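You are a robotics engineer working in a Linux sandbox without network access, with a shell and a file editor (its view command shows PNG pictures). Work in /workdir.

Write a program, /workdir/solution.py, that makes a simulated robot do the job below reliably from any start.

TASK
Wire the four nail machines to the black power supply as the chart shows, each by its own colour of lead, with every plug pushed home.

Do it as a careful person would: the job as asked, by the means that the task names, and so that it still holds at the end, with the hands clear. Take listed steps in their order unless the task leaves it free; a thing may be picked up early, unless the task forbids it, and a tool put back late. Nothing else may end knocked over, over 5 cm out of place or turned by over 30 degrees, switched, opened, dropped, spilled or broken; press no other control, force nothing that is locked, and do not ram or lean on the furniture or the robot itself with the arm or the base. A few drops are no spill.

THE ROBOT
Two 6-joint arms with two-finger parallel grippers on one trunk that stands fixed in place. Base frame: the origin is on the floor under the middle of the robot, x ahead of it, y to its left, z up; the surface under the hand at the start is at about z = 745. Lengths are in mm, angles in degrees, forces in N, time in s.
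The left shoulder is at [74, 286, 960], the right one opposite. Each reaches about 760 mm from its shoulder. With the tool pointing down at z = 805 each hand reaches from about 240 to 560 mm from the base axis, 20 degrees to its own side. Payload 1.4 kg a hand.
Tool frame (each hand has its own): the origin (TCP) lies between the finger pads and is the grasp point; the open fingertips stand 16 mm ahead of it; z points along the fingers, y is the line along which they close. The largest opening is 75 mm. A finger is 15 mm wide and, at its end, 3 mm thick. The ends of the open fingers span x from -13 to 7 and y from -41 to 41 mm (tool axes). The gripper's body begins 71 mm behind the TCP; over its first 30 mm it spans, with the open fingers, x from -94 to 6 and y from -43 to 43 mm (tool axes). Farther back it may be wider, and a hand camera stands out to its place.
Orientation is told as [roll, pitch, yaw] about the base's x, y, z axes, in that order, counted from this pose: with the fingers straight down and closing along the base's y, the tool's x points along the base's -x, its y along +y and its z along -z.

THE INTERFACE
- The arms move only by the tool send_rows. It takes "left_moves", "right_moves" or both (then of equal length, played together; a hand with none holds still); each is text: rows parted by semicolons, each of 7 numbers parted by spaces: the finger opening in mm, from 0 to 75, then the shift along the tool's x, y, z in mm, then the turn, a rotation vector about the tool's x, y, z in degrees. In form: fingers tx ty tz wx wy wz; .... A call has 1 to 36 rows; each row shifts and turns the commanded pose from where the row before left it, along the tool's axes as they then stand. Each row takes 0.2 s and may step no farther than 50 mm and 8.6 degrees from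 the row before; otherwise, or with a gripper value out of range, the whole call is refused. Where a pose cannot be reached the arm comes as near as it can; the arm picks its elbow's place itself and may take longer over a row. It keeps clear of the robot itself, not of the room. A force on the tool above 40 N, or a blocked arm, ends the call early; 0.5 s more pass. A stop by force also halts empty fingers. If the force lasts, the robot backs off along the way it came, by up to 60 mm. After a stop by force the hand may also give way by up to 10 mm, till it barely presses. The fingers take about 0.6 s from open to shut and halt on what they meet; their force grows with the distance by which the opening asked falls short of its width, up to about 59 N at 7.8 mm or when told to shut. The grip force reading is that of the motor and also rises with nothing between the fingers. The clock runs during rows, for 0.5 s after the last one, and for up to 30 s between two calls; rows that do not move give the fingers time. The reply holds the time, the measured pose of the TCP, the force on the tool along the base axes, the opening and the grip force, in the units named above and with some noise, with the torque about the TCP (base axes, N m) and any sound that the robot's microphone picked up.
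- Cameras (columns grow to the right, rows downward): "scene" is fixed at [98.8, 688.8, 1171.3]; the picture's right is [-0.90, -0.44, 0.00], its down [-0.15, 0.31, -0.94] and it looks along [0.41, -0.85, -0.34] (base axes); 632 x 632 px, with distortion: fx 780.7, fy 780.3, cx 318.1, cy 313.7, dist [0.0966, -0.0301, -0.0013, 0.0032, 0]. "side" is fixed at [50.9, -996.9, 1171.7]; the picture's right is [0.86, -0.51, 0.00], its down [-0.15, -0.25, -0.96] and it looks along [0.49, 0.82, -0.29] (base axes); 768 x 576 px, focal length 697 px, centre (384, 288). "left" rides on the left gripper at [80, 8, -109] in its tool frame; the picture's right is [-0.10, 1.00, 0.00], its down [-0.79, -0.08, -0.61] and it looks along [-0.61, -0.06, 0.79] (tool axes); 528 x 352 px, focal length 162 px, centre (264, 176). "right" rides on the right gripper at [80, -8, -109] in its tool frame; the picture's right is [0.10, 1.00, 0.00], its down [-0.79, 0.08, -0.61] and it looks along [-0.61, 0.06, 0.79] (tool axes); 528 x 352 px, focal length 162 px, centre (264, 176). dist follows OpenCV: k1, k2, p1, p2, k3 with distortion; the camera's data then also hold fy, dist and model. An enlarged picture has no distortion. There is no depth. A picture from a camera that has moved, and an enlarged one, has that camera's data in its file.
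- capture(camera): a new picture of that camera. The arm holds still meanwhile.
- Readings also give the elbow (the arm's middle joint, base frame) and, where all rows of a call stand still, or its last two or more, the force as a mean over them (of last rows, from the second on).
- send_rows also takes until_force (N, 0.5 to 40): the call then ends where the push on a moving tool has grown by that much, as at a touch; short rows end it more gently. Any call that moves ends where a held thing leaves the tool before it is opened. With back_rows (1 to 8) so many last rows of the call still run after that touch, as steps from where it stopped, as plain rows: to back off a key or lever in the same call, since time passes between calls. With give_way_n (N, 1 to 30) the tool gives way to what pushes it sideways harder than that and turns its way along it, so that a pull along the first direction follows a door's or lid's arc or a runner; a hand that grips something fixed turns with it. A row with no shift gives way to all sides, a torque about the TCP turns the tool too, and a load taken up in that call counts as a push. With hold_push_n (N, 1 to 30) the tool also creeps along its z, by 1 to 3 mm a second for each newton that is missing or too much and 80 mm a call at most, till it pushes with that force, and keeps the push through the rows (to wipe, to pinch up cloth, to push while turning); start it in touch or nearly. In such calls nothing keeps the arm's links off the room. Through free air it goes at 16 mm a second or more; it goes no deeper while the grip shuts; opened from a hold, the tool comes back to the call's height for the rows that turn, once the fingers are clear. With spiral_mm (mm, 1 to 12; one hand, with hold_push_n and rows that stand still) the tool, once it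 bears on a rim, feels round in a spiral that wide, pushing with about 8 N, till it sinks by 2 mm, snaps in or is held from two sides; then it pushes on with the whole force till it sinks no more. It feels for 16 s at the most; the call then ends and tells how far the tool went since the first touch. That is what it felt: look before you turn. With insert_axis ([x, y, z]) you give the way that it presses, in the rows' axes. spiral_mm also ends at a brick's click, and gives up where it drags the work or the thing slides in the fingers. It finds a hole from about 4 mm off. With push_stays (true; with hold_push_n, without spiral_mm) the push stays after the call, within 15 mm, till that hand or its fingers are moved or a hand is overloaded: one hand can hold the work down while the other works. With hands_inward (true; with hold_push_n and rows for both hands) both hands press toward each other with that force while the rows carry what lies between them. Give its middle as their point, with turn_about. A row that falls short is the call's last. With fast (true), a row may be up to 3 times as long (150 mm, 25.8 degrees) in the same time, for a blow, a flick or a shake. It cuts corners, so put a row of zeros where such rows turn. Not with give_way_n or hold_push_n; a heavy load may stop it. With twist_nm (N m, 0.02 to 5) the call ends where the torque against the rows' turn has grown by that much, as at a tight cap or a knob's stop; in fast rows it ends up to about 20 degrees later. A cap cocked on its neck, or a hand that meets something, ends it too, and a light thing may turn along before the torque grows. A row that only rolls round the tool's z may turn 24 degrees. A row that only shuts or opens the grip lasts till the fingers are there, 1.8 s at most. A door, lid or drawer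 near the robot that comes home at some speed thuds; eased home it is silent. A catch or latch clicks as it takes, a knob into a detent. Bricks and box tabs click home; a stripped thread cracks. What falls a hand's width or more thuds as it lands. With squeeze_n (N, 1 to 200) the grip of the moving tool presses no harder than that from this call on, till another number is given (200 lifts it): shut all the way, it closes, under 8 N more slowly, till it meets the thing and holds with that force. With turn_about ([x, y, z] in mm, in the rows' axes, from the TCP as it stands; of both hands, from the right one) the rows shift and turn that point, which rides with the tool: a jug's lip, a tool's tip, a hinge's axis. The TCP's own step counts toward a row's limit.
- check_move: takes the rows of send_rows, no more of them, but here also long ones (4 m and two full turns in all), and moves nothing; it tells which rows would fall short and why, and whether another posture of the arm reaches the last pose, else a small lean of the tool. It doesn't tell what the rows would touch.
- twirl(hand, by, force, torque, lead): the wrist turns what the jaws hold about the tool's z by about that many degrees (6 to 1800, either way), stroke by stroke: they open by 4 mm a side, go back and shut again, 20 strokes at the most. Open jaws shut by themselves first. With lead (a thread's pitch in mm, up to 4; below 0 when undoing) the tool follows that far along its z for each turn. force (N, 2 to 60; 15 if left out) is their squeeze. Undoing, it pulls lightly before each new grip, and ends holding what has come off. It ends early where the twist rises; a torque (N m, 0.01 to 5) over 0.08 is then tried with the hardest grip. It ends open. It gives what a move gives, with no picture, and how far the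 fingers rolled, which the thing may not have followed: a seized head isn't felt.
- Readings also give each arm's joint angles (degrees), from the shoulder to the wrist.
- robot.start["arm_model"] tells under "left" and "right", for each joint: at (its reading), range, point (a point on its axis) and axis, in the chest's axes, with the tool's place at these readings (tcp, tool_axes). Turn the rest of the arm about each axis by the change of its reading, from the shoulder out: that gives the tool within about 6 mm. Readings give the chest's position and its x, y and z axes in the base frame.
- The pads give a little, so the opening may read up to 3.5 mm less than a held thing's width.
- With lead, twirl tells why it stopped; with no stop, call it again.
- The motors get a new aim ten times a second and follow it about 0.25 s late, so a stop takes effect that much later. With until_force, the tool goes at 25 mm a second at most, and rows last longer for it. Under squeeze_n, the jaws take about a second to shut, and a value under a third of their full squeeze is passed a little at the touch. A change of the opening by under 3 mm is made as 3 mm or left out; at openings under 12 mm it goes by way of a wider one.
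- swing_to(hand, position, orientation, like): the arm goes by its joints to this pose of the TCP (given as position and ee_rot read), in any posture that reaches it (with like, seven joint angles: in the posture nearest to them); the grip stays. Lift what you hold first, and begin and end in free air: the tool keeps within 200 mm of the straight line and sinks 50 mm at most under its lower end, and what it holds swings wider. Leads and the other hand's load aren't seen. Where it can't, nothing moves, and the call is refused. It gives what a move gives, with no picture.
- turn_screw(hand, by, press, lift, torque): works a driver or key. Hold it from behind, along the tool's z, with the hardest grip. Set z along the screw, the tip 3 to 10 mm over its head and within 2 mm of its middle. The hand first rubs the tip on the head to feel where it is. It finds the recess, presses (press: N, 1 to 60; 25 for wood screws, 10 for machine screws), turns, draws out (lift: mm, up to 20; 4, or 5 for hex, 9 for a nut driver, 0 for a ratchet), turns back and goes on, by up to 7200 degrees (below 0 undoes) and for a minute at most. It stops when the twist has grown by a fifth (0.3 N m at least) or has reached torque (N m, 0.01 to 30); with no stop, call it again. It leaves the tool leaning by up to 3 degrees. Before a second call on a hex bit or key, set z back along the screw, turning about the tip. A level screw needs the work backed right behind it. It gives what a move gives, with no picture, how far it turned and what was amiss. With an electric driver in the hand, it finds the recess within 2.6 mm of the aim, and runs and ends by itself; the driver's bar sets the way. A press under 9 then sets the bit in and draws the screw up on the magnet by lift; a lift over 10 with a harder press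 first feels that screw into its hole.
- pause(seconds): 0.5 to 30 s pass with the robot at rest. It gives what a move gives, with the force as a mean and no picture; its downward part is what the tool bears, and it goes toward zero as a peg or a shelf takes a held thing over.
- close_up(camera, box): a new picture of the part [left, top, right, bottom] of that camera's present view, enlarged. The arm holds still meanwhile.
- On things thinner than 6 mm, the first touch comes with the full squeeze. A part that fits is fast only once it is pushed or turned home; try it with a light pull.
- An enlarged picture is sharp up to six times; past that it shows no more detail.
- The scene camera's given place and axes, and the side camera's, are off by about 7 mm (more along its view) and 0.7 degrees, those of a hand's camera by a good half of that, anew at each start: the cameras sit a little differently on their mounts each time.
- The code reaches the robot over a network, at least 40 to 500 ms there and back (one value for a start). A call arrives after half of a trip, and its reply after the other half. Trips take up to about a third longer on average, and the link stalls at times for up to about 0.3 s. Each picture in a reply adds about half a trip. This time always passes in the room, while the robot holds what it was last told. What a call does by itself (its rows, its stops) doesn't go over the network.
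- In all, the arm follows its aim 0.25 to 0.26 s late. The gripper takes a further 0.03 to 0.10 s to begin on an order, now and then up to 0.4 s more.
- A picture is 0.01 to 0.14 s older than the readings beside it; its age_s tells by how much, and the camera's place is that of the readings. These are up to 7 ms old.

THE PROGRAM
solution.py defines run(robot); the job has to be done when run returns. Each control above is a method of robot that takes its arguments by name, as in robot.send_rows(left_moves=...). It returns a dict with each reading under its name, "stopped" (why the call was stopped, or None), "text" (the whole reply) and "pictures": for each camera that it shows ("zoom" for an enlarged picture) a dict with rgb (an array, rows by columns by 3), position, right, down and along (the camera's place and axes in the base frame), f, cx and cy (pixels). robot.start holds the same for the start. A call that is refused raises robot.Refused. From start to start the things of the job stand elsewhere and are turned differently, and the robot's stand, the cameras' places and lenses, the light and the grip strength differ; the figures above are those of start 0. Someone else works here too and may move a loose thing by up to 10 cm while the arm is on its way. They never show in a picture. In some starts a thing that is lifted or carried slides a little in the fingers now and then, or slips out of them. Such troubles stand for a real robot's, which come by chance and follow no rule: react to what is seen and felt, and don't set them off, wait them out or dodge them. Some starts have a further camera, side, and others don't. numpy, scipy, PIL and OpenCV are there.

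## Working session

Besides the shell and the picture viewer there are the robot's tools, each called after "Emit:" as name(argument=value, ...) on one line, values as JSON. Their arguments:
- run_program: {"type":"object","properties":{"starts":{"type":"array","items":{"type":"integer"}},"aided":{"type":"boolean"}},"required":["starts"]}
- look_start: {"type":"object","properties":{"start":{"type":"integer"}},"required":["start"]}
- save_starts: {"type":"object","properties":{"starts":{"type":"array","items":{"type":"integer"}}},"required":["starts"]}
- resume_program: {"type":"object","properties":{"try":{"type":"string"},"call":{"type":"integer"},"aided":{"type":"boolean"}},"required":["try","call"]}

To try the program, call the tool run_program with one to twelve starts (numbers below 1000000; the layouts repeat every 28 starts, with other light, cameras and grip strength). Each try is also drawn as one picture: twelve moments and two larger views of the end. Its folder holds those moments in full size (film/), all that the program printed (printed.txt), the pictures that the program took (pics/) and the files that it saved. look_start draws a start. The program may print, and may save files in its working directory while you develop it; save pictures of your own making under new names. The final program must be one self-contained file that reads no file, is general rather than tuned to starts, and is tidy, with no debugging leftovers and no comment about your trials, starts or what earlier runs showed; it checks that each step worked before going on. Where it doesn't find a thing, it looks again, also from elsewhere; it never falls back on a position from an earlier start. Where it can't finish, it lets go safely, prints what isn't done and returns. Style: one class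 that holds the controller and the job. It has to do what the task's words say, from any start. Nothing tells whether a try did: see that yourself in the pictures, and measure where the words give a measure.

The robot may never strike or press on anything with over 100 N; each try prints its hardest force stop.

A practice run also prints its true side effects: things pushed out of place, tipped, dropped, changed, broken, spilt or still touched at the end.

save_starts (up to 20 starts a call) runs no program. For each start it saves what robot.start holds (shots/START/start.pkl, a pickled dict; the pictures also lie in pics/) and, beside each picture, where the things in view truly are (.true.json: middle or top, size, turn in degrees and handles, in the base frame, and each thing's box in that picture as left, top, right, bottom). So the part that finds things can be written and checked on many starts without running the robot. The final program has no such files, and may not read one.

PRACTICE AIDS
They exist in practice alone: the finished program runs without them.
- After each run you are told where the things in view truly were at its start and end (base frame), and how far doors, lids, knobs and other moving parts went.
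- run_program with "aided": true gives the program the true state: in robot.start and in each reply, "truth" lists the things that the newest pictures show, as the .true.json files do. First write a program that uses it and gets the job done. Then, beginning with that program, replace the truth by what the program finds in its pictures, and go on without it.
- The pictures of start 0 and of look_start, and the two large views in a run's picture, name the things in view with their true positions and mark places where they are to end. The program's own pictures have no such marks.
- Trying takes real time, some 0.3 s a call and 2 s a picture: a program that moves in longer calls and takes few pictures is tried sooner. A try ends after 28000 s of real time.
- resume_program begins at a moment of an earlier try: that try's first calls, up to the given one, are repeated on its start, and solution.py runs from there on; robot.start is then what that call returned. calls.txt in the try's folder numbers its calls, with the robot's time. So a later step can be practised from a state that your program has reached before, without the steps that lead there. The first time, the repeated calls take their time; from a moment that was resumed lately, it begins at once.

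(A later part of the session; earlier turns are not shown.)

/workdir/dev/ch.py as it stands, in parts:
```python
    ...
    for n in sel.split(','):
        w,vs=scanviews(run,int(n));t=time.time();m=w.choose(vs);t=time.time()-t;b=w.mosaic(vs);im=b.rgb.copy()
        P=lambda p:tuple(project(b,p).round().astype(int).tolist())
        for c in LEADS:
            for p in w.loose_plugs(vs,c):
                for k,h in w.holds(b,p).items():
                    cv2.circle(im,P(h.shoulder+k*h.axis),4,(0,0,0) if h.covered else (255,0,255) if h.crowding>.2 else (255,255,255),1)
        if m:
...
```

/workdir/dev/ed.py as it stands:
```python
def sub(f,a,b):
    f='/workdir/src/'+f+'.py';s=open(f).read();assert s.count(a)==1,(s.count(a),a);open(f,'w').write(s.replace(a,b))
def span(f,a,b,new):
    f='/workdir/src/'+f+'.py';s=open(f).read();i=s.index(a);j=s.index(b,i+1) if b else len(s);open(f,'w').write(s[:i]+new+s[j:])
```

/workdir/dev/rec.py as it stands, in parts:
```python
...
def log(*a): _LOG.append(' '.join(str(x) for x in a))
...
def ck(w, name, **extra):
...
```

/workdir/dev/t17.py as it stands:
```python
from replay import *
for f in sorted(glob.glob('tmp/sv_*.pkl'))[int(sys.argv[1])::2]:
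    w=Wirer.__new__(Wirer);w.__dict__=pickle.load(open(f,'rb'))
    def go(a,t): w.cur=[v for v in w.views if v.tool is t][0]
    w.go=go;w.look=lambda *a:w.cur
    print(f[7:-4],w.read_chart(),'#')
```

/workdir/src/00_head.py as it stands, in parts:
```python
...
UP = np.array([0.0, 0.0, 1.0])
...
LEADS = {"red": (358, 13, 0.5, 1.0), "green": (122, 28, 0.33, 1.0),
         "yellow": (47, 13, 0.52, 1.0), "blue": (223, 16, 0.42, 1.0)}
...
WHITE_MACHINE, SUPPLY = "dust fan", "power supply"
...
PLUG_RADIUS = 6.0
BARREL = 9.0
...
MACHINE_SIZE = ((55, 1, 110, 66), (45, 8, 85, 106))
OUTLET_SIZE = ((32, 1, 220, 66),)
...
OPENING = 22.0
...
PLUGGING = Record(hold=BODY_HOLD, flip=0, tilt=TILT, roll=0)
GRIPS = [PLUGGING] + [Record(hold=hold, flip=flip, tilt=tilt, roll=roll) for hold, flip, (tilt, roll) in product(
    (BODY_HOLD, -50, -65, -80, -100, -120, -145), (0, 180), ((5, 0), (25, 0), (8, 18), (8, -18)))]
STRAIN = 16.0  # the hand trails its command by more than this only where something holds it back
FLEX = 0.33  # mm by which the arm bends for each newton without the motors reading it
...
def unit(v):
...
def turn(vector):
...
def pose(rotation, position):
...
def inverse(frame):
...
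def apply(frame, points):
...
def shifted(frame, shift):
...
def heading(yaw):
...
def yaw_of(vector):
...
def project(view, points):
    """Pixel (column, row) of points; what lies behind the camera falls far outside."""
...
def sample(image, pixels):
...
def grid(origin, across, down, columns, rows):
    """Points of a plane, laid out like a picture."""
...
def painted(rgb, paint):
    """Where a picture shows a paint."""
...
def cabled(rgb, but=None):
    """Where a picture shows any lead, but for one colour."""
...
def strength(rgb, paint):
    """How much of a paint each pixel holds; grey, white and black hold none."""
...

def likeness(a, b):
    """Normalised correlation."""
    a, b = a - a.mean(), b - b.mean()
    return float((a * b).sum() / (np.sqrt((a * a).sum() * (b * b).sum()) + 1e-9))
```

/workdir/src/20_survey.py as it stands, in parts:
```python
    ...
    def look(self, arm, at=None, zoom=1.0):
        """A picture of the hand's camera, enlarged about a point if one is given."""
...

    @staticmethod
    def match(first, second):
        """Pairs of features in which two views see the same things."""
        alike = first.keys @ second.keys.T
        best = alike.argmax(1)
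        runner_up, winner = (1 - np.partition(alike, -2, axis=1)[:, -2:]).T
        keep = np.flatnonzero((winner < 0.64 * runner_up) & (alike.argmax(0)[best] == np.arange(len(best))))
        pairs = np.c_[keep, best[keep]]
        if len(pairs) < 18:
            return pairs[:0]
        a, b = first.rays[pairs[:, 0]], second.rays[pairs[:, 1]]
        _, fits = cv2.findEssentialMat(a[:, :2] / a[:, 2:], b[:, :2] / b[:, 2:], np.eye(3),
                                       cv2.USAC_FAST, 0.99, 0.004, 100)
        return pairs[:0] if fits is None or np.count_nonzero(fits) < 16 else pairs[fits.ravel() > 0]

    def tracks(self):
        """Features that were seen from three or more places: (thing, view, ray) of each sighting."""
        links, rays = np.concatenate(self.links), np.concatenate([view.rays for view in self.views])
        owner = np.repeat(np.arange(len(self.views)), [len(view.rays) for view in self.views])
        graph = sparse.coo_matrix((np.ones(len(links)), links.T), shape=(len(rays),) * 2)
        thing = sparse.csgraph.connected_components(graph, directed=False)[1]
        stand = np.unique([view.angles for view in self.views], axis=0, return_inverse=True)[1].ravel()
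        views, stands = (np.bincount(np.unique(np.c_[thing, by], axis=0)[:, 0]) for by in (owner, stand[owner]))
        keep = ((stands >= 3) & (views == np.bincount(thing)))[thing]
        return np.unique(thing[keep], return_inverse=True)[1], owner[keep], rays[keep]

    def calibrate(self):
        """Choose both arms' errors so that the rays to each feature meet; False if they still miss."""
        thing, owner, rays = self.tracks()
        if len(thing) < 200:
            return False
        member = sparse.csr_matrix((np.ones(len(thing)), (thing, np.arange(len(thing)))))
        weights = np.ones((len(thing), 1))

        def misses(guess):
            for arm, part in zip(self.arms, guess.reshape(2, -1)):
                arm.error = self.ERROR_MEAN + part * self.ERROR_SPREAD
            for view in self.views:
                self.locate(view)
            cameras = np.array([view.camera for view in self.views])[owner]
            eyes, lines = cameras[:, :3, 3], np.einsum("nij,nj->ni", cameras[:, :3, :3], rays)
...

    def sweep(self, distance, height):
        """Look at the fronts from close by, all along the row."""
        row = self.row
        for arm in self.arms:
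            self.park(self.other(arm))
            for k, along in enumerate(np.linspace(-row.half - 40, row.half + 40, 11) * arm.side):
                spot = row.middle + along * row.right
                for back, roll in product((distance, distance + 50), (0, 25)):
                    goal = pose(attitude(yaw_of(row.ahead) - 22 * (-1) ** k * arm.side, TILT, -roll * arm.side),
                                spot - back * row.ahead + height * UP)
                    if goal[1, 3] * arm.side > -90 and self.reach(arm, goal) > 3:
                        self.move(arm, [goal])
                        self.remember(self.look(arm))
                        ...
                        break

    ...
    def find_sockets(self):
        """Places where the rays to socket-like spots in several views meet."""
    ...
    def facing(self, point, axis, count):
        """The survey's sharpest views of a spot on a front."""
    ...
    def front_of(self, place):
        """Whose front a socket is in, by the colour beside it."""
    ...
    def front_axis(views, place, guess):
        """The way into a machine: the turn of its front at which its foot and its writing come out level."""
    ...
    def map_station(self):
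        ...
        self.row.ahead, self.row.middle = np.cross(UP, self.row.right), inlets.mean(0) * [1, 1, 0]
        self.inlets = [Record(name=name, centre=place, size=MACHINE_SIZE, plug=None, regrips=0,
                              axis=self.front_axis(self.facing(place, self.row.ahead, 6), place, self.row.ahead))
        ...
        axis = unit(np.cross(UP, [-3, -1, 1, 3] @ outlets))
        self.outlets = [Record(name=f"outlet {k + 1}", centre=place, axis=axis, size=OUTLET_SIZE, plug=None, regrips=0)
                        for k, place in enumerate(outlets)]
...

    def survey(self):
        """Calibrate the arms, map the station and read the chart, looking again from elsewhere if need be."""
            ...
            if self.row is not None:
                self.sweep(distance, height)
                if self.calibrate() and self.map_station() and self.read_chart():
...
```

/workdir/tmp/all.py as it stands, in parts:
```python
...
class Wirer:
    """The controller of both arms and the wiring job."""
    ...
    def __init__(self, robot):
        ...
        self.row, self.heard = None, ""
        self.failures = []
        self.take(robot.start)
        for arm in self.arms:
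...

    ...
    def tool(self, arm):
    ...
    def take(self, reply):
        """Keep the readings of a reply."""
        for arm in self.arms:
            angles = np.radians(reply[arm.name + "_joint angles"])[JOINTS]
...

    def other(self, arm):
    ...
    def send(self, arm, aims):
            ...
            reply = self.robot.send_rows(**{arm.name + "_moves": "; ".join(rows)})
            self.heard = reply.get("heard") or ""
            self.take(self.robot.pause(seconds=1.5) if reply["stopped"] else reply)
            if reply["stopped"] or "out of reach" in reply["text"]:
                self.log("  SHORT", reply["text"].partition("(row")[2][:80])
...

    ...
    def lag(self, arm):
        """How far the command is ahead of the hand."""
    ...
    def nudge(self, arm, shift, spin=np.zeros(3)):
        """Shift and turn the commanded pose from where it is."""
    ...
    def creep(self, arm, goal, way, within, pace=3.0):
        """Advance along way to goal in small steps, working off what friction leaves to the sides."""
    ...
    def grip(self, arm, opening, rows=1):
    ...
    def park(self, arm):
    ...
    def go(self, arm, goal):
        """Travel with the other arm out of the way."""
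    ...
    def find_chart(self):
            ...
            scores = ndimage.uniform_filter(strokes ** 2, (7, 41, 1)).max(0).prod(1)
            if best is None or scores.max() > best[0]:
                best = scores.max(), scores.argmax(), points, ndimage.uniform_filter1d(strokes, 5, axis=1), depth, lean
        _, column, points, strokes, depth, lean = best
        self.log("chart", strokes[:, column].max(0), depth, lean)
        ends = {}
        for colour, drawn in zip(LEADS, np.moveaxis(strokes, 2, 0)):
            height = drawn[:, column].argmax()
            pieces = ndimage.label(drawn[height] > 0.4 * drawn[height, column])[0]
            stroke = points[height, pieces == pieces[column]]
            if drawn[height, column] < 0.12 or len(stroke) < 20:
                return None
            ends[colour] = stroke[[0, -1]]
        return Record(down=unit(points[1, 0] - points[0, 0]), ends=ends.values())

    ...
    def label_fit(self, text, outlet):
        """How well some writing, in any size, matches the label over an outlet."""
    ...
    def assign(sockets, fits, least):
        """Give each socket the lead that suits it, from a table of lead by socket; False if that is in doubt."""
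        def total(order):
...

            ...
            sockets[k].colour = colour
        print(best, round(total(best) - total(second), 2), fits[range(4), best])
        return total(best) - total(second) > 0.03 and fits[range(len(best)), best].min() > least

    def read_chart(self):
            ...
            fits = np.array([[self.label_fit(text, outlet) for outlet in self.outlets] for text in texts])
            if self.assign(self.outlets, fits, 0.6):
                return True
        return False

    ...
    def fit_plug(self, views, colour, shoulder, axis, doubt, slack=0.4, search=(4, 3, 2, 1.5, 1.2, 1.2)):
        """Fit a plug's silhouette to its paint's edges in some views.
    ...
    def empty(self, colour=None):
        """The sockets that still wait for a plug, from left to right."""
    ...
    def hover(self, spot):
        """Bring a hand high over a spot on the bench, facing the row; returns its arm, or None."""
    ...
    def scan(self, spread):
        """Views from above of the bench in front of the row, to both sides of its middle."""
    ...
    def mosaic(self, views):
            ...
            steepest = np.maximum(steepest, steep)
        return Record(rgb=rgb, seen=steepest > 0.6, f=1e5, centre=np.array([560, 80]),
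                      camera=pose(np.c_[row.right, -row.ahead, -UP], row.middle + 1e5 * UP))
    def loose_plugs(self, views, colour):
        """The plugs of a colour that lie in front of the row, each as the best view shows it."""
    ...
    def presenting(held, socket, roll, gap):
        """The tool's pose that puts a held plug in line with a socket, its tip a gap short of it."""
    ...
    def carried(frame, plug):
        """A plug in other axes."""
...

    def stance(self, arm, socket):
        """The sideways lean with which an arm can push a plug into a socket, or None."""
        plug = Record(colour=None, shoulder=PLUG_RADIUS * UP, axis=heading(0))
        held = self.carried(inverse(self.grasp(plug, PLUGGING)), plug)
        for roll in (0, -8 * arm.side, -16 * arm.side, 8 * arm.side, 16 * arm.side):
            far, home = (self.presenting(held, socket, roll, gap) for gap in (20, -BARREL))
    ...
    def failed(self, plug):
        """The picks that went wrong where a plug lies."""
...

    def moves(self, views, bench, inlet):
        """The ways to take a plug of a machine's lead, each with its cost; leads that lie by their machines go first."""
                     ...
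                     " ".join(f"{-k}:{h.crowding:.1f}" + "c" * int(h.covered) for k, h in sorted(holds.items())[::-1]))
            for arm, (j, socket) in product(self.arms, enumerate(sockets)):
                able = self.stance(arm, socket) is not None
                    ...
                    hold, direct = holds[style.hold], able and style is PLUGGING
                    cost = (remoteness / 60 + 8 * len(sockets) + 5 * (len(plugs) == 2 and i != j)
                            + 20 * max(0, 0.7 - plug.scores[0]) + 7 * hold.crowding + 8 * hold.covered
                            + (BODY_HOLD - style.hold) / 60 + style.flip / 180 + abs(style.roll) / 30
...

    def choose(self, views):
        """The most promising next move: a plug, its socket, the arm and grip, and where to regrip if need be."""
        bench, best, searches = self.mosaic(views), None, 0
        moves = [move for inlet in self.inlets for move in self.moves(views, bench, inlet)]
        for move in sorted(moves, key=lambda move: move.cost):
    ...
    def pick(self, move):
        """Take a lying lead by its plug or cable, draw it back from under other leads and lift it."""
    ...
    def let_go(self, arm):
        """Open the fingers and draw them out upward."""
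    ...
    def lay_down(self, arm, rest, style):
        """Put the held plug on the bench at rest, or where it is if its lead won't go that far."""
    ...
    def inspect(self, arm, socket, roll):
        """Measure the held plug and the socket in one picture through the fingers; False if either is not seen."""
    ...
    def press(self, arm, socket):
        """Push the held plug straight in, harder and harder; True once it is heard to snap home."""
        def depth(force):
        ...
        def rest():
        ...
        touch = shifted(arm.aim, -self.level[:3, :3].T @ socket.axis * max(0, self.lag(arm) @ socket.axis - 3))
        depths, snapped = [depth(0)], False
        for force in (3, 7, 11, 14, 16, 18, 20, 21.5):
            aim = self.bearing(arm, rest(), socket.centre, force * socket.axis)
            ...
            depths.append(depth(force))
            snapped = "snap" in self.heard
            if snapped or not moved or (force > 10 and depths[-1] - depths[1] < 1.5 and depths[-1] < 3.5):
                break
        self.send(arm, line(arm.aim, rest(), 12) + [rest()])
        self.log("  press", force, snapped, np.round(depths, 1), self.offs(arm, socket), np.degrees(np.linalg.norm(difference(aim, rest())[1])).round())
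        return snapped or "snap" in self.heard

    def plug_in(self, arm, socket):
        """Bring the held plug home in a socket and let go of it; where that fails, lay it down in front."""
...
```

```bash
cd /workdir && export OMP_NUM_THREADS=1 OPENBLAS_NUM_THREADS=1; python3 - <<'E'
import sys; sys.path.insert(0,'dev')
from ed import *
span('00_head','def likeness',None,'')
span('25_chart','''            if best is None or''','''        return Record(down''','''            if best is None or scores.max() > best[0]:
                best = scores.max(), scores.argmax(), points, strokes
        _, column, points, strokes = best
        bars = ndimage.uniform_filter1d(strokes, 35, axis=1)[:, column]
        heights = bars.argmax(0)
        pieces = ndimage.label(strokes[heights, :, range(len(LEADS))].mean(0) > 0.4 * bars.max(0).mean())[0]
        drawn = np.flatnonzero(pieces == pieces[column])
        self.log("chart", bars.max(0), len(drawn))
        if bars.max(0).min() < 0.12 or len(drawn) < 20:
            return None
''')
sub('25_chart','ends=ends.values())','ends=points[heights][:, drawn[[0, -1]]])')
sub('25_chart','''        print(best, round(total(best) - total(second), 2), fits[range(4), best])
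''','''        log(best, round(total(best) - total(second), 2), fits[range(4), best])
''')
sub('25_chart','''            if self.assign(self.outlets, fits, 0.6):
''','''            if self.assign(self.outlets, fits, 0.6):
                self.voltages = dict(zip(LEADS, texts))
''')
sub('10_arm','''        self.failures = []
''','''        self.voltages, self.failures = {}, []
''')
sub('10_arm','''            self.heard = reply.get("heard") or ""
            self.take(self.robot.pause(seconds=1.5) if reply["stopped"] else reply)
''','''            self.take(reply)
            if reply["stopped"]:
                self.take(self.robot.pause(seconds=1.5))
''')
sub('10_arm','''        """Keep the readings of a reply."""
''','''        """Keep the readings and the sounds of a reply."""
        self.heard += reply.get("heard") or ""
''')
# sweep over a stretch
sub('20_survey','''    def sweep(self, distance, height):
        """Look at the fronts from close by, all along the row."""
        row = self.row
        for arm in self.arms:
            self.park(self.other(arm))
            for k, along in enumerate(np.linspace(-row.half - 40, row.half + 40, 11) * arm.side):
''','''    def sweep(self, stops, distance, height):
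        """Look at the fronts from close by, at some stops along the row."""
        row = self.row
        for arm in self.arms:
            self.park(self.other(arm))
            arm.opening = 0
            for k, along in enumerate(stops[::arm.side]):
''')
sub('20_survey','self.sweep(distance, height)','self.sweep(np.linspace(-1, 1, 11) * (self.row.half + 40), distance, height)')
sub('20_survey','Record(name=name, centre=place, size=MACHINE_SIZE, plug=None,','Record(name=name, centre=place, size=MACHINE_SIZE, plug=False,')
sub('20_survey','size=OUTLET_SIZE, plug=None,','size=OUTLET_SIZE, plug=False,')
sub('20_survey','''    def survey(self):''','''    def find_again(self, socket):
        """Look for an empty socket about its known place; if it is seen, move all of its front there."""
        self.views, self.links = [], []
        self.sweep((socket.centre - self.row.middle) @ self.row.right + np.linspace(-120, 120, 5), 70, 140)
        is_outlet = socket.size is OUTLET_SIZE
        for place in self.find_sockets():
            if self.front_of(place) != (SUPPLY if is_outlet else socket.name):
                continue
            found = Record(centre=place, axis=self.front_axis(self.facing(place, socket.axis, 6), place, socket.axis))
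            if is_outlet and max(LEADS, key=lambda colour: self.label_fit(self.voltages[colour], found)) != socket.colour:
                continue
            rotation = turn(np.radians(yaw_of(found.axis) - yaw_of(socket.axis)) * UP)
            motion = pose(rotation, place - rotation @ socket.centre)
            self.log("  AGAIN", socket.name, place - socket.centre, yaw_of(found.axis) - yaw_of(socket.axis))
            for moved in self.outlets if is_outlet else [socket]:
                moved.centre, moved.axis = apply(motion, moved.centre), found.axis
            return True
        self.log("  NOTAGAIN", socket.name)
        return False

    def survey(self):''')
# strays
span('40_plan','''    @staticmethod
    def holds''','''    @staticmethod
    def grasp''','''    @staticmethod
    def lead_maps(bench, colour):
        """Where the bench shows a lead, where the others, and how likely that lead runs at each place."""
        own, others = np.minimum(1, strength(bench.rgb, LEADS[colour]) / 0.15), cabled(bench.rgb, colour)
        return Record(**vars(bench), colour=colour, own=own, others=others,
                      track=cv2.GaussianBlur(np.maximum(own, 0.3 * others), (0, 0), 1.2))

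    @staticmethod
    def follow(lead, start, yaw, length):
        """Points, a millimetre apart, along a lead from a place and direction on, as far as it shows."""
        path, bends, unseen = [start], np.arange(-32, 33, 4), 0
        while len(path) < length and unseen < 6:
            ways = np.array([heading(yaw + bend) for bend in bends])
            ahead = sample(lead.track, project(lead, path[-1] + ways[:, None] * np.arange(2, 30)[:, None]))
            yaw += bends[np.argmax(ahead[:, :12].mean(1) + 0.3 * ahead.mean(1) - np.abs(bends) / 300)]
            path += [path[-1] + step * heading(yaw) for step in range(1, 6)]
            unseen = (unseen + 1) * (sample(lead.own, project(lead, np.array([path[-5:]]))).mean() < 0.3)
        return np.array(path[:len(path) - 5 * unseen])

    def loose_ends(self, lead, known):
        """Ends of a lead, away from some known places, at which no plug could be made out."""
        mask = lead.seen & painted(lead.rgb, LEADS[lead.colour])
        thick = cv2.distanceTransform(mask.astype(np.uint8), cv2.DIST_L2, 5) > 4
        blobs = ndimage.binary_dilation(thick, iterations=5)
        seeds, ends = lead.points[mask & ~blobs & (lead.track > 0.7)], []
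        while len(seeds) > 60:
            seed = seeds[len(seeds) // 2]
            near = seeds[np.linalg.norm(seeds - seed, axis=1) < 10]
            yaw, halves = yaw_of(np.linalg.svd(near - near.mean(0))[2][0]), []
            for way in (yaw, yaw + 180):
                half = self.follow(lead, seed, way, 600)
                inside = np.cumsum(sample(blobs.astype(np.float32), project(lead, half[None]))[0])
                halves.append(half[inside < 30])
            path = np.concatenate([halves[0][::-1], halves[1]])
            seeds = seeds[np.linalg.norm(seeds[:, None] - np.r_[path[::4], [seed]], axis=2).min(1) > 6]
            for end in (path, path[::-1]) if len(path) > 110 else ():
                if all(np.linalg.norm((end[:60] - place)[:, :2], axis=1).min() > gap for place, gap in known):
                    ends.append(Record(colour=lead.colour, shoulder=end[0], axis=unit(end[0] - end[30]),
                                       scores=[0.0], path=end))
        return ends

    @staticmethod
    def holds(lead, plug):
        """For each hold along a plug's lead: a plug in line with the lead there, and what other leads do to it."""
        path, found = plug.path, {}
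        hidden = cv2.dilate(lead.others, np.ones((5, 5))) * (cv2.dilate(lead.own, np.ones((3, 3))) < 0.8)
        under = sample(hidden, project(lead, path[None]))[0] > 0.5
        for k in {-int(style.hold) for style in GRIPS if 8 - style.hold < len(path)}:
            axis = unit((path[k - 8] - path[k + 8]) * [1, 1, 0])
            landing = grid(path[k], axis, np.cross(UP, axis), np.arange(-8, 9), np.arange(-11, 12))
            if plug.scores[0] or k > 60:
                found[-k] = Record(colour=plug.colour, shoulder=path[k] + k * axis, axis=axis,
                                   crowding=min(1.0, sample(lead.others, project(lead, landing)).sum() / 50),
                                   pinned=under[:k].any(), covered=under[max(0, k - 8):k + 50].any())
        return found

''')
sub('40_plan','return Record(rgb=rgb, seen=','return Record(rgb=rgb, points=points, seen=')
span('40_plan','    def moves','''            for arm, (j, socket)''','''    def moves(self, views, bench, inlet, guess):
        """The ways to take a plug of a machine's lead, each with its cost; leads that lie by their machines go first."""
        sockets, lead = self.empty(inlet.colour), self.lead_maps(bench, inlet.colour)
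        plugs = self.loose_plugs(views, inlet.colour) if sockets else []
        for plug in plugs:
            body = plug.shoulder - np.outer(np.arange(38), plug.axis)
            plug.path = np.concatenate([body[:-1], self.follow(lead, body[-1], yaw_of(-plug.axis), 170)])
        paired = len(plugs) == 2
        if paired:
            right = np.cross(plugs[0].axis + plugs[1].axis, UP)
            plugs.sort(key=lambda plug: plug.shoulder @ right)
        sure = [(plug.path[min(45, len(plug.path) - 1)], 5) for plug in plugs if plug.scores[0] > SURE]
        if guess and len(sure) < len(sockets):
            seated = [(s.centre, 70) for s in self.inlets + self.outlets if s.plug and s.colour == inlet.colour]
            plugs += self.loose_ends(lead, sure + seated)
        for i, plug in enumerate(plugs):
            remoteness = abs(np.median((lead.points[lead.own > 0.9] - inlet.centre) @ self.row.right))
            holds, failures = self.holds(lead, plug), self.failed(plug)
            self.log("seen", plug.colour, *plug.shoulder[:2].round(), round(yaw_of(plug.axis)), round(plug.scores[0], 2),
                     " ".join(f"{-k}:{h.crowding:.1f}" + "c" * int(h.covered) for k, h in sorted(holds.items())[::-1]))
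''')
sub('40_plan','5 * (len(plugs) == 2 and i != j)','5 * (paired and i != j)')
sub('40_plan','20 * max(0, 0.7 - plug.scores[0])','20 * np.clip(0.7 - plug.scores[0], 0, 0.25)')
sub('40_plan','''    def choose(self, views):
        """The most promising next move: a plug, its socket, the arm and grip, and where to regrip if need be."""''','''    def choose(self, views, guess):
        """The most promising next move: a plug, its socket, the arm and grip, and where to regrip if need be.

        With guess, a lead may also be taken near an end whose plug is not made out.
        """''')
sub('40_plan','self.moves(views, bench, inlet)]','self.moves(views, bench, inlet, guess)]')
sub('00_head','STRAIN = ','SURE = 0.62  # the share of its outline from which on a plug is beyond doubt\nSTRAIN = ')
span('50_act','    def plug_in',None,'''    def seat(self, arm, socket):
        """Press the held plug home and let go of it. One that doesn't snap is drawn back, unless it sits fast."""
        if not self.press(arm, socket):
            self.nudge(arm, -(self.lag(arm) @ socket.axis + 12) * socket.axis)
            self.log("  withdraw", self.lag(arm), arm.width)
            if arm.width < 8.5 or self.lag(arm) @ socket.axis > -8:
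                return False
            self.nudge(arm, 10 * socket.axis)
            self.press(arm, socket)
        socket.plug = True
        self.let_go(arm)
        return True

    def plug_in(self, arm, socket):
        """Bring the held plug home in a socket; where that fails, lay it down in front of it."""
        roll = self.stance(arm, socket)
        for left, up in ((0, 0), (0, 0), (0, -2), (0, 2), (2, 0), (-2, 0)):
            if arm.width < 8.5 or not self.inspect(arm, socket, roll):
                break
            offset, self.heard = left * np.cross(UP, socket.axis) + up * UP, ""
            goals = [shifted(self.presenting(arm.held, socket, roll, gap), offset) for gap in (16, 8, 3, -2)]
            if not (self.move(arm, goals[:2], step=8) and self.creep(arm, goals[2], socket.axis, 0.8)
                    and self.creep(arm, goals[3], socket.axis, 1.3, pace=1.5)):
                break
            self.log("  touch", self.offs(arm, socket), (arm.aim - arm.read)[:3, 3])
            if self.seat(arm, socket):
                return True
            self.move(arm, goals[:1], step=6)
        self.lay_down(arm, Record(shoulder=socket.centre - 70 * socket.axis, axis=socket.axis), PLUGGING)
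        return False

    def offs(self, arm, socket):
        return np.array([socket.axis, np.cross(UP, socket.axis), UP]) @ (apply(self.tool(arm), arm.held.shoulder) - socket.centre)

    def seated(self, socket):
        """The plug that a look from above shows in a socket, or None."""
        for back in (10, 80):
            arm = self.hover(socket.centre - back * self.row.ahead)
            if arm:
                view = self.look(arm, socket.centre - 14 * socket.axis, 5)
                plug = self.fit_plug([view], socket.colour, socket.centre - 2 * socket.axis, socket.axis,
                                     (5, 4, 0.3, 4, 3))
                self.log("  review", socket.name, np.array([socket.axis, np.cross(UP, socket.axis), UP]) @ (plug.shoulder - socket.centre), plug.axis - socket.axis, plug.scores)
                if plug.scores[0] > SURE:
                    return plug
        return None

    def mend(self, arm, socket):
        """After a failure at a socket: push home a plug that was left in it, or else look where the socket is."""
        plug, roll = self.seated(socket), self.stance(arm, socket)
        if plug is None or roll is None:
            self.find_again(socket)
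            return
        gap = (socket.centre - plug.shoulder) @ socket.axis - BARREL
        goal, arm.opening = self.presenting(self.well_held(socket.colour), socket, roll, gap), OPENING
        self.log("  MEND", gap)
        self.go(arm, shifted(goal, 25 * UP))
        self.creep(arm, goal, -UP, 1.5, pace=6)
        self.grip(arm, 0, 2)
        arm.held, self.heard = self.well_held(socket.colour), ""
        if arm.width < 8.5 or not self.seat(arm, socket):
            self.plug_in(arm, socket)

    # ---- the job

    def next_move(self):
        """Look over the bench, and farther afield if no plug is plain to see, for the next thing to do."""
        views, move = [], None
        for spread in (150, 330, 60):
            guess = bool(views)
            views += self.scan(spread)
            move = self.choose(views, guess)
            if move and (guess or move.plug.scores[0] > SURE):
                break
        return move

    def wire(self):
        """Plug in one plug after the other, and at the end look whether each is still in its socket."""
        for _ in range(40):
            self.ck()
            move = self.next_move()
            if move is None:
                return
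            self.log("MOVE", move.plug.colour, move.plug.shoulder.round(), move.socket.name, move.arm.name, vars(move.style),
                     round(move.cost, 1), move.rest and (move.rest.shoulder.round(), round(yaw_of(move.rest.axis))))
            if not self.pick(move):
                continue
            if not move.direct:
                move.socket.regrips += 1
                self.lay_down(move.arm, move.rest, move.style)
            elif not self.plug_in(move.arm, move.socket):
                self.mend(move.arm, move.socket)
            if not self.empty():
                for socket in sorted(self.inlets + self.outlets, key=lambda socket: socket.centre @ self.row.right):
                    socket.plug = bool(self.seated(socket)) or not self.find_again(socket)
            if not self.empty():
                return

    def work(self):
        try:
            if self.survey():
                self.wire()
        except self.robot.Refused as refusal:
            print(f"The robot refused a call: {refusal}")
        for arm in self.arms:
            if arm.held:
                self.lay_down(arm, Record(shoulder=self.row.middle - 90 * self.row.ahead, axis=self.row.ahead), PLUGGING)
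            self.park(arm)
        if not self.voltages:
            print("Not done: the machines, the supply or the chart could not be made out.")
            return
        for socket in self.empty():
            print(f"Not done: the {socket.colour} lead is not in the {socket.name}.")

''')
sub('40_plan','''    def stance(self, arm, socket):
        """The sideways lean with which an arm can push a plug into a socket, or None."""
        plug = Record(colour=None, shoulder=PLUG_RADIUS * UP, axis=heading(0))
        held = self.carried(inverse(self.grasp(plug, PLUGGING)), plug)
''','''    def well_held(self, colour):
        """A plug in tool axes, as it lies in the grip for plugging."""
        plug = Record(colour=colour, shoulder=PLUG_RADIUS * UP, axis=heading(0))
        return self.carried(inverse(self.grasp(plug, PLUGGING)), plug)

    def stance(self, arm, socket):
        """The sideways lean with which an arm can push a plug into a socket, or None."""
        held = self.well_held(socket.colour)
''')
sub('50_act','''        depths, snapped = [depth(0)], False
''','''        depths = [depth(0)]
''')
sub('50_act','''            snapped = "snap" in self.heard
            if snapped or''','''            if "snap" in self.heard or''')
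sub('50_act','force, snapped, np','force, "snap" in self.heard, np')
sub('50_act','return snapped or "snap"','return "snap"')
E
cat > dev/x.py <<'E'
def main(r):
    w = Wirer(r); w.work()
    if w.row:
        w.ck(); w.scan(150)
        for a in w.arms: w.park(a)
E
echo "log=print" >> dev/replay.py
python3 - <<'E'
s=open('/workdir/dev/ch.py').read()
s=s.replace('m=w.choose(vs)','m=w.choose(vs,True)').replace('''        for c in LEADS:
            for p in w.loose_plugs(vs,c):
                for k,h in w.holds(b,p).items():
''','''        for i in w.inlets:
            for mv in {id(mv.hold):mv for mv in w.moves(vs,b,i,True)}.values():
                    h,k=mv.hold,mv.style.hold
                    if not mv.plug.scores[0]: cv2.drawMarker(im,P(mv.plug.shoulder),(255,128,0))
''')
open('/workdir/dev/ch.py','w').write(s)
E
python3 dev/ch.py 020_start5:91,120,252 017_start5:724,1089 017_start9:335
```

```text
020_start5 91 2 green outlet 3 left [-65, 0, 5, 0] 25.4
020_start5 120 2 green dust fan left [-65, 0, 5, 0] 25.6
020_start5 252 2 green outlet 3 left [-50, 0, 5, 0] 12.5
017_start5 724 1 green dust fan left [-65, 0, 5, 0] 19.2
017_start5 1089 1 green dust fan left [-13.0, 0, 35.0, 0] 16.9
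017_start9 335 2 green outlet 3 left [-13.0, 0, 35.0, 0] 16.4
```

View /workdir/tmp/m.png

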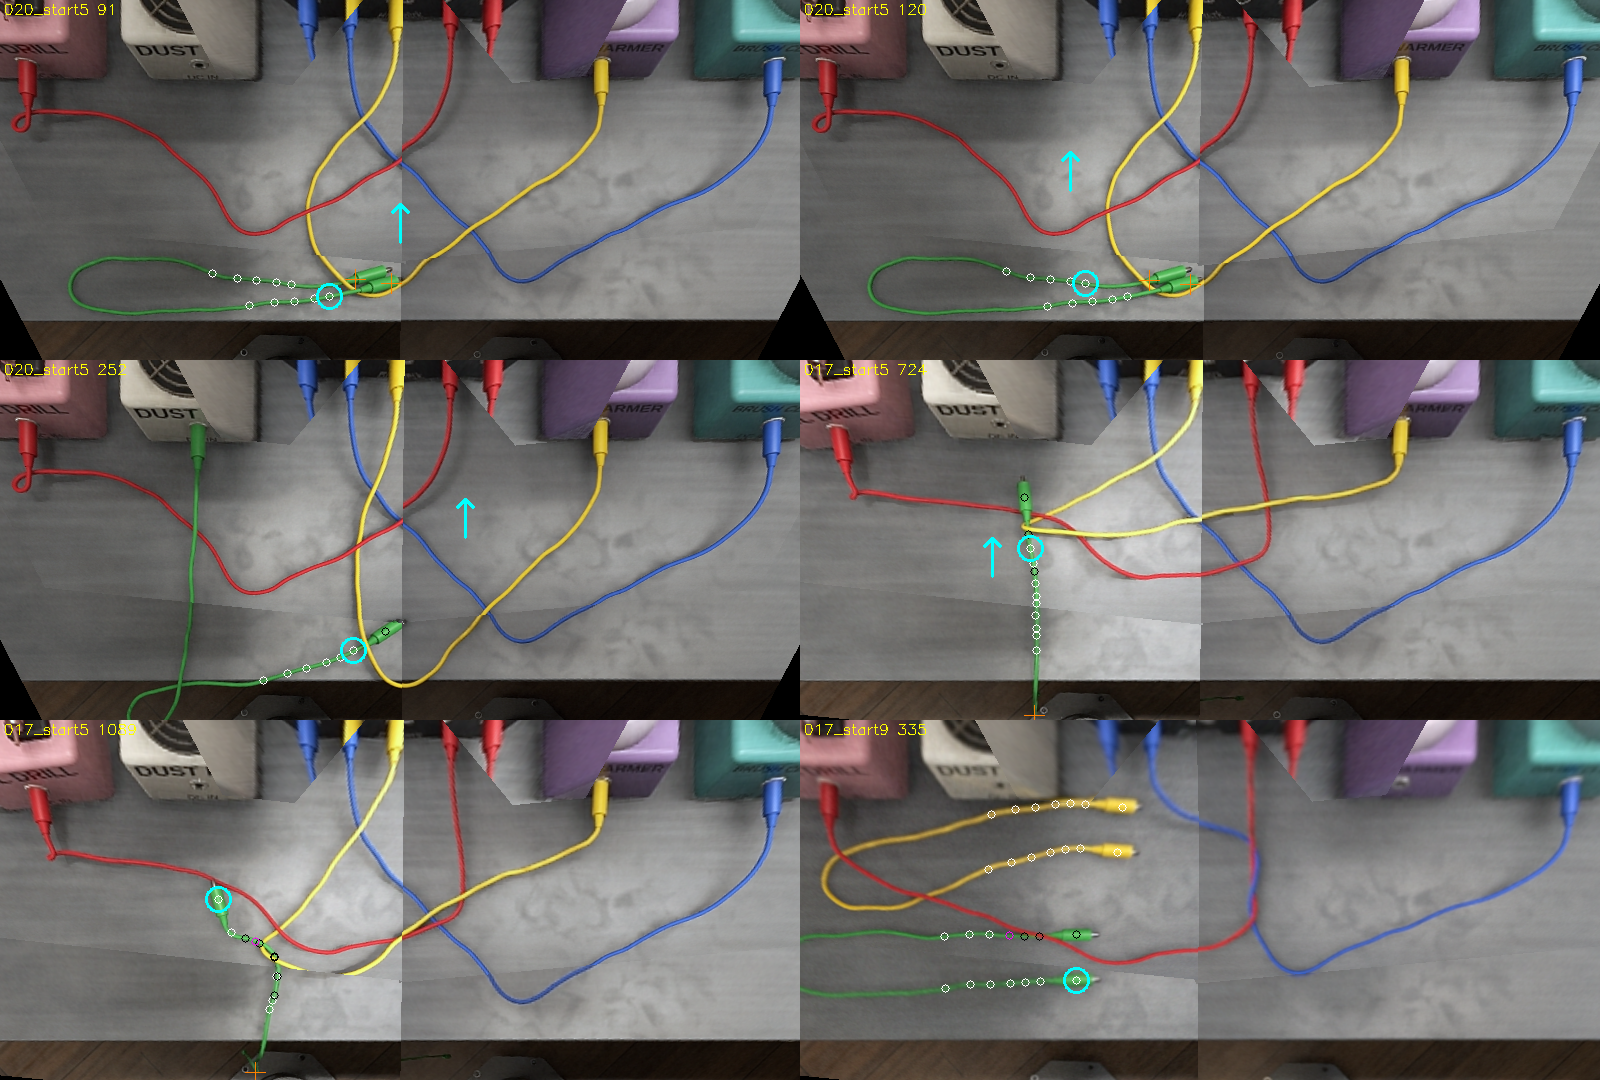

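```bash
cd /workdir && export OMP_NUM_THREADS=1 OPENBLAS_NUM_THREADS=1 && wc -l src/*.py && cat build.sh && (timeout 280 python3 dev/t17.py 0 | tail -15) && (timeout 250 python3 dev/t17.py 1 | tail -15)
```

```text
  217 src/00_head.py
  250 src/10_arm.py
  342 src/20_survey.py
   91 src/25_chart.py
  109 src/30_plugs.py
  228 src/40_plan.py
  271 src/50_act.py
    3 src/90_end.py
 1511 total
#!/bin/bash
cd /workdir; if [ -z "$1" ]; then cat src/*.py > solution.py; else cat src/*.py dev/rec.py dev/$1.py > solution.py; fi; python3 -m py_compile solution.py
(0, 3, 1, 2) 1.24 [1.   0.73 1.   1.  ]
(3, 2, 1, 0) 0.17 [0.97 0.98 0.99 0.99]
017_start11 True #
chart [0.61 0.56 0.65 0.46] 39
(0, 3, 1, 2) 1.53 [0.99 0.92 0.99 1.  ]
(3, 2, 1, 0) 0.18 [0.98 0.98 0.99 0.99]
017_start4 True #
chart [0.51 0.49 0.66 0.48] 39
(0, 3, 1, 2) 1.33 [1.   0.81 1.   1.  ]
(3, 2, 1, 0) 0.14 [0.97 0.98 0.98 0.98]
017_start6 True #
chart [0.68 0.62 0.74 0.57] 38
(0, 3, 1, 2) 1.47 [1.   0.93 1.   1.  ]
(3, 2, 1, 0) 0.2 [0.97 0.97 0.98 0.98]
017_start8 True #
(0, 3, 1, 2) 1.33 [1.   0.85 1.   1.  ]
(3, 2, 1, 0) 0.18 [0.97 0.97 0.98 0.98]
017_start12 True #
chart [0.73 0.63 0.43 0.74] 38
(0, 3, 1, 2) 0.94 [0.71 0.89 0.98 0.99]
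(3, 2, 1, 0) 0.24 [0.96 0.96 0.97 0.97]
017_start5 True #
chart [0.56 0.52 0.6  0.45] 39
(0, 3, 1, 2) 1.49 [1.   0.91 1.   1.  ]
(3, 2, 1, 0) 0.18 [0.97 0.97 0.99 0.98]
017_start7 True #
chart [0.5  0.44 0.54 0.33] 39
(0, 3, 1, 2) 1.55 [0.99 0.94 0.99 1.  ]
(3, 2, 1, 0) 0.14 [0.97 0.98 0.99 0.98]
017_start9 True #
```

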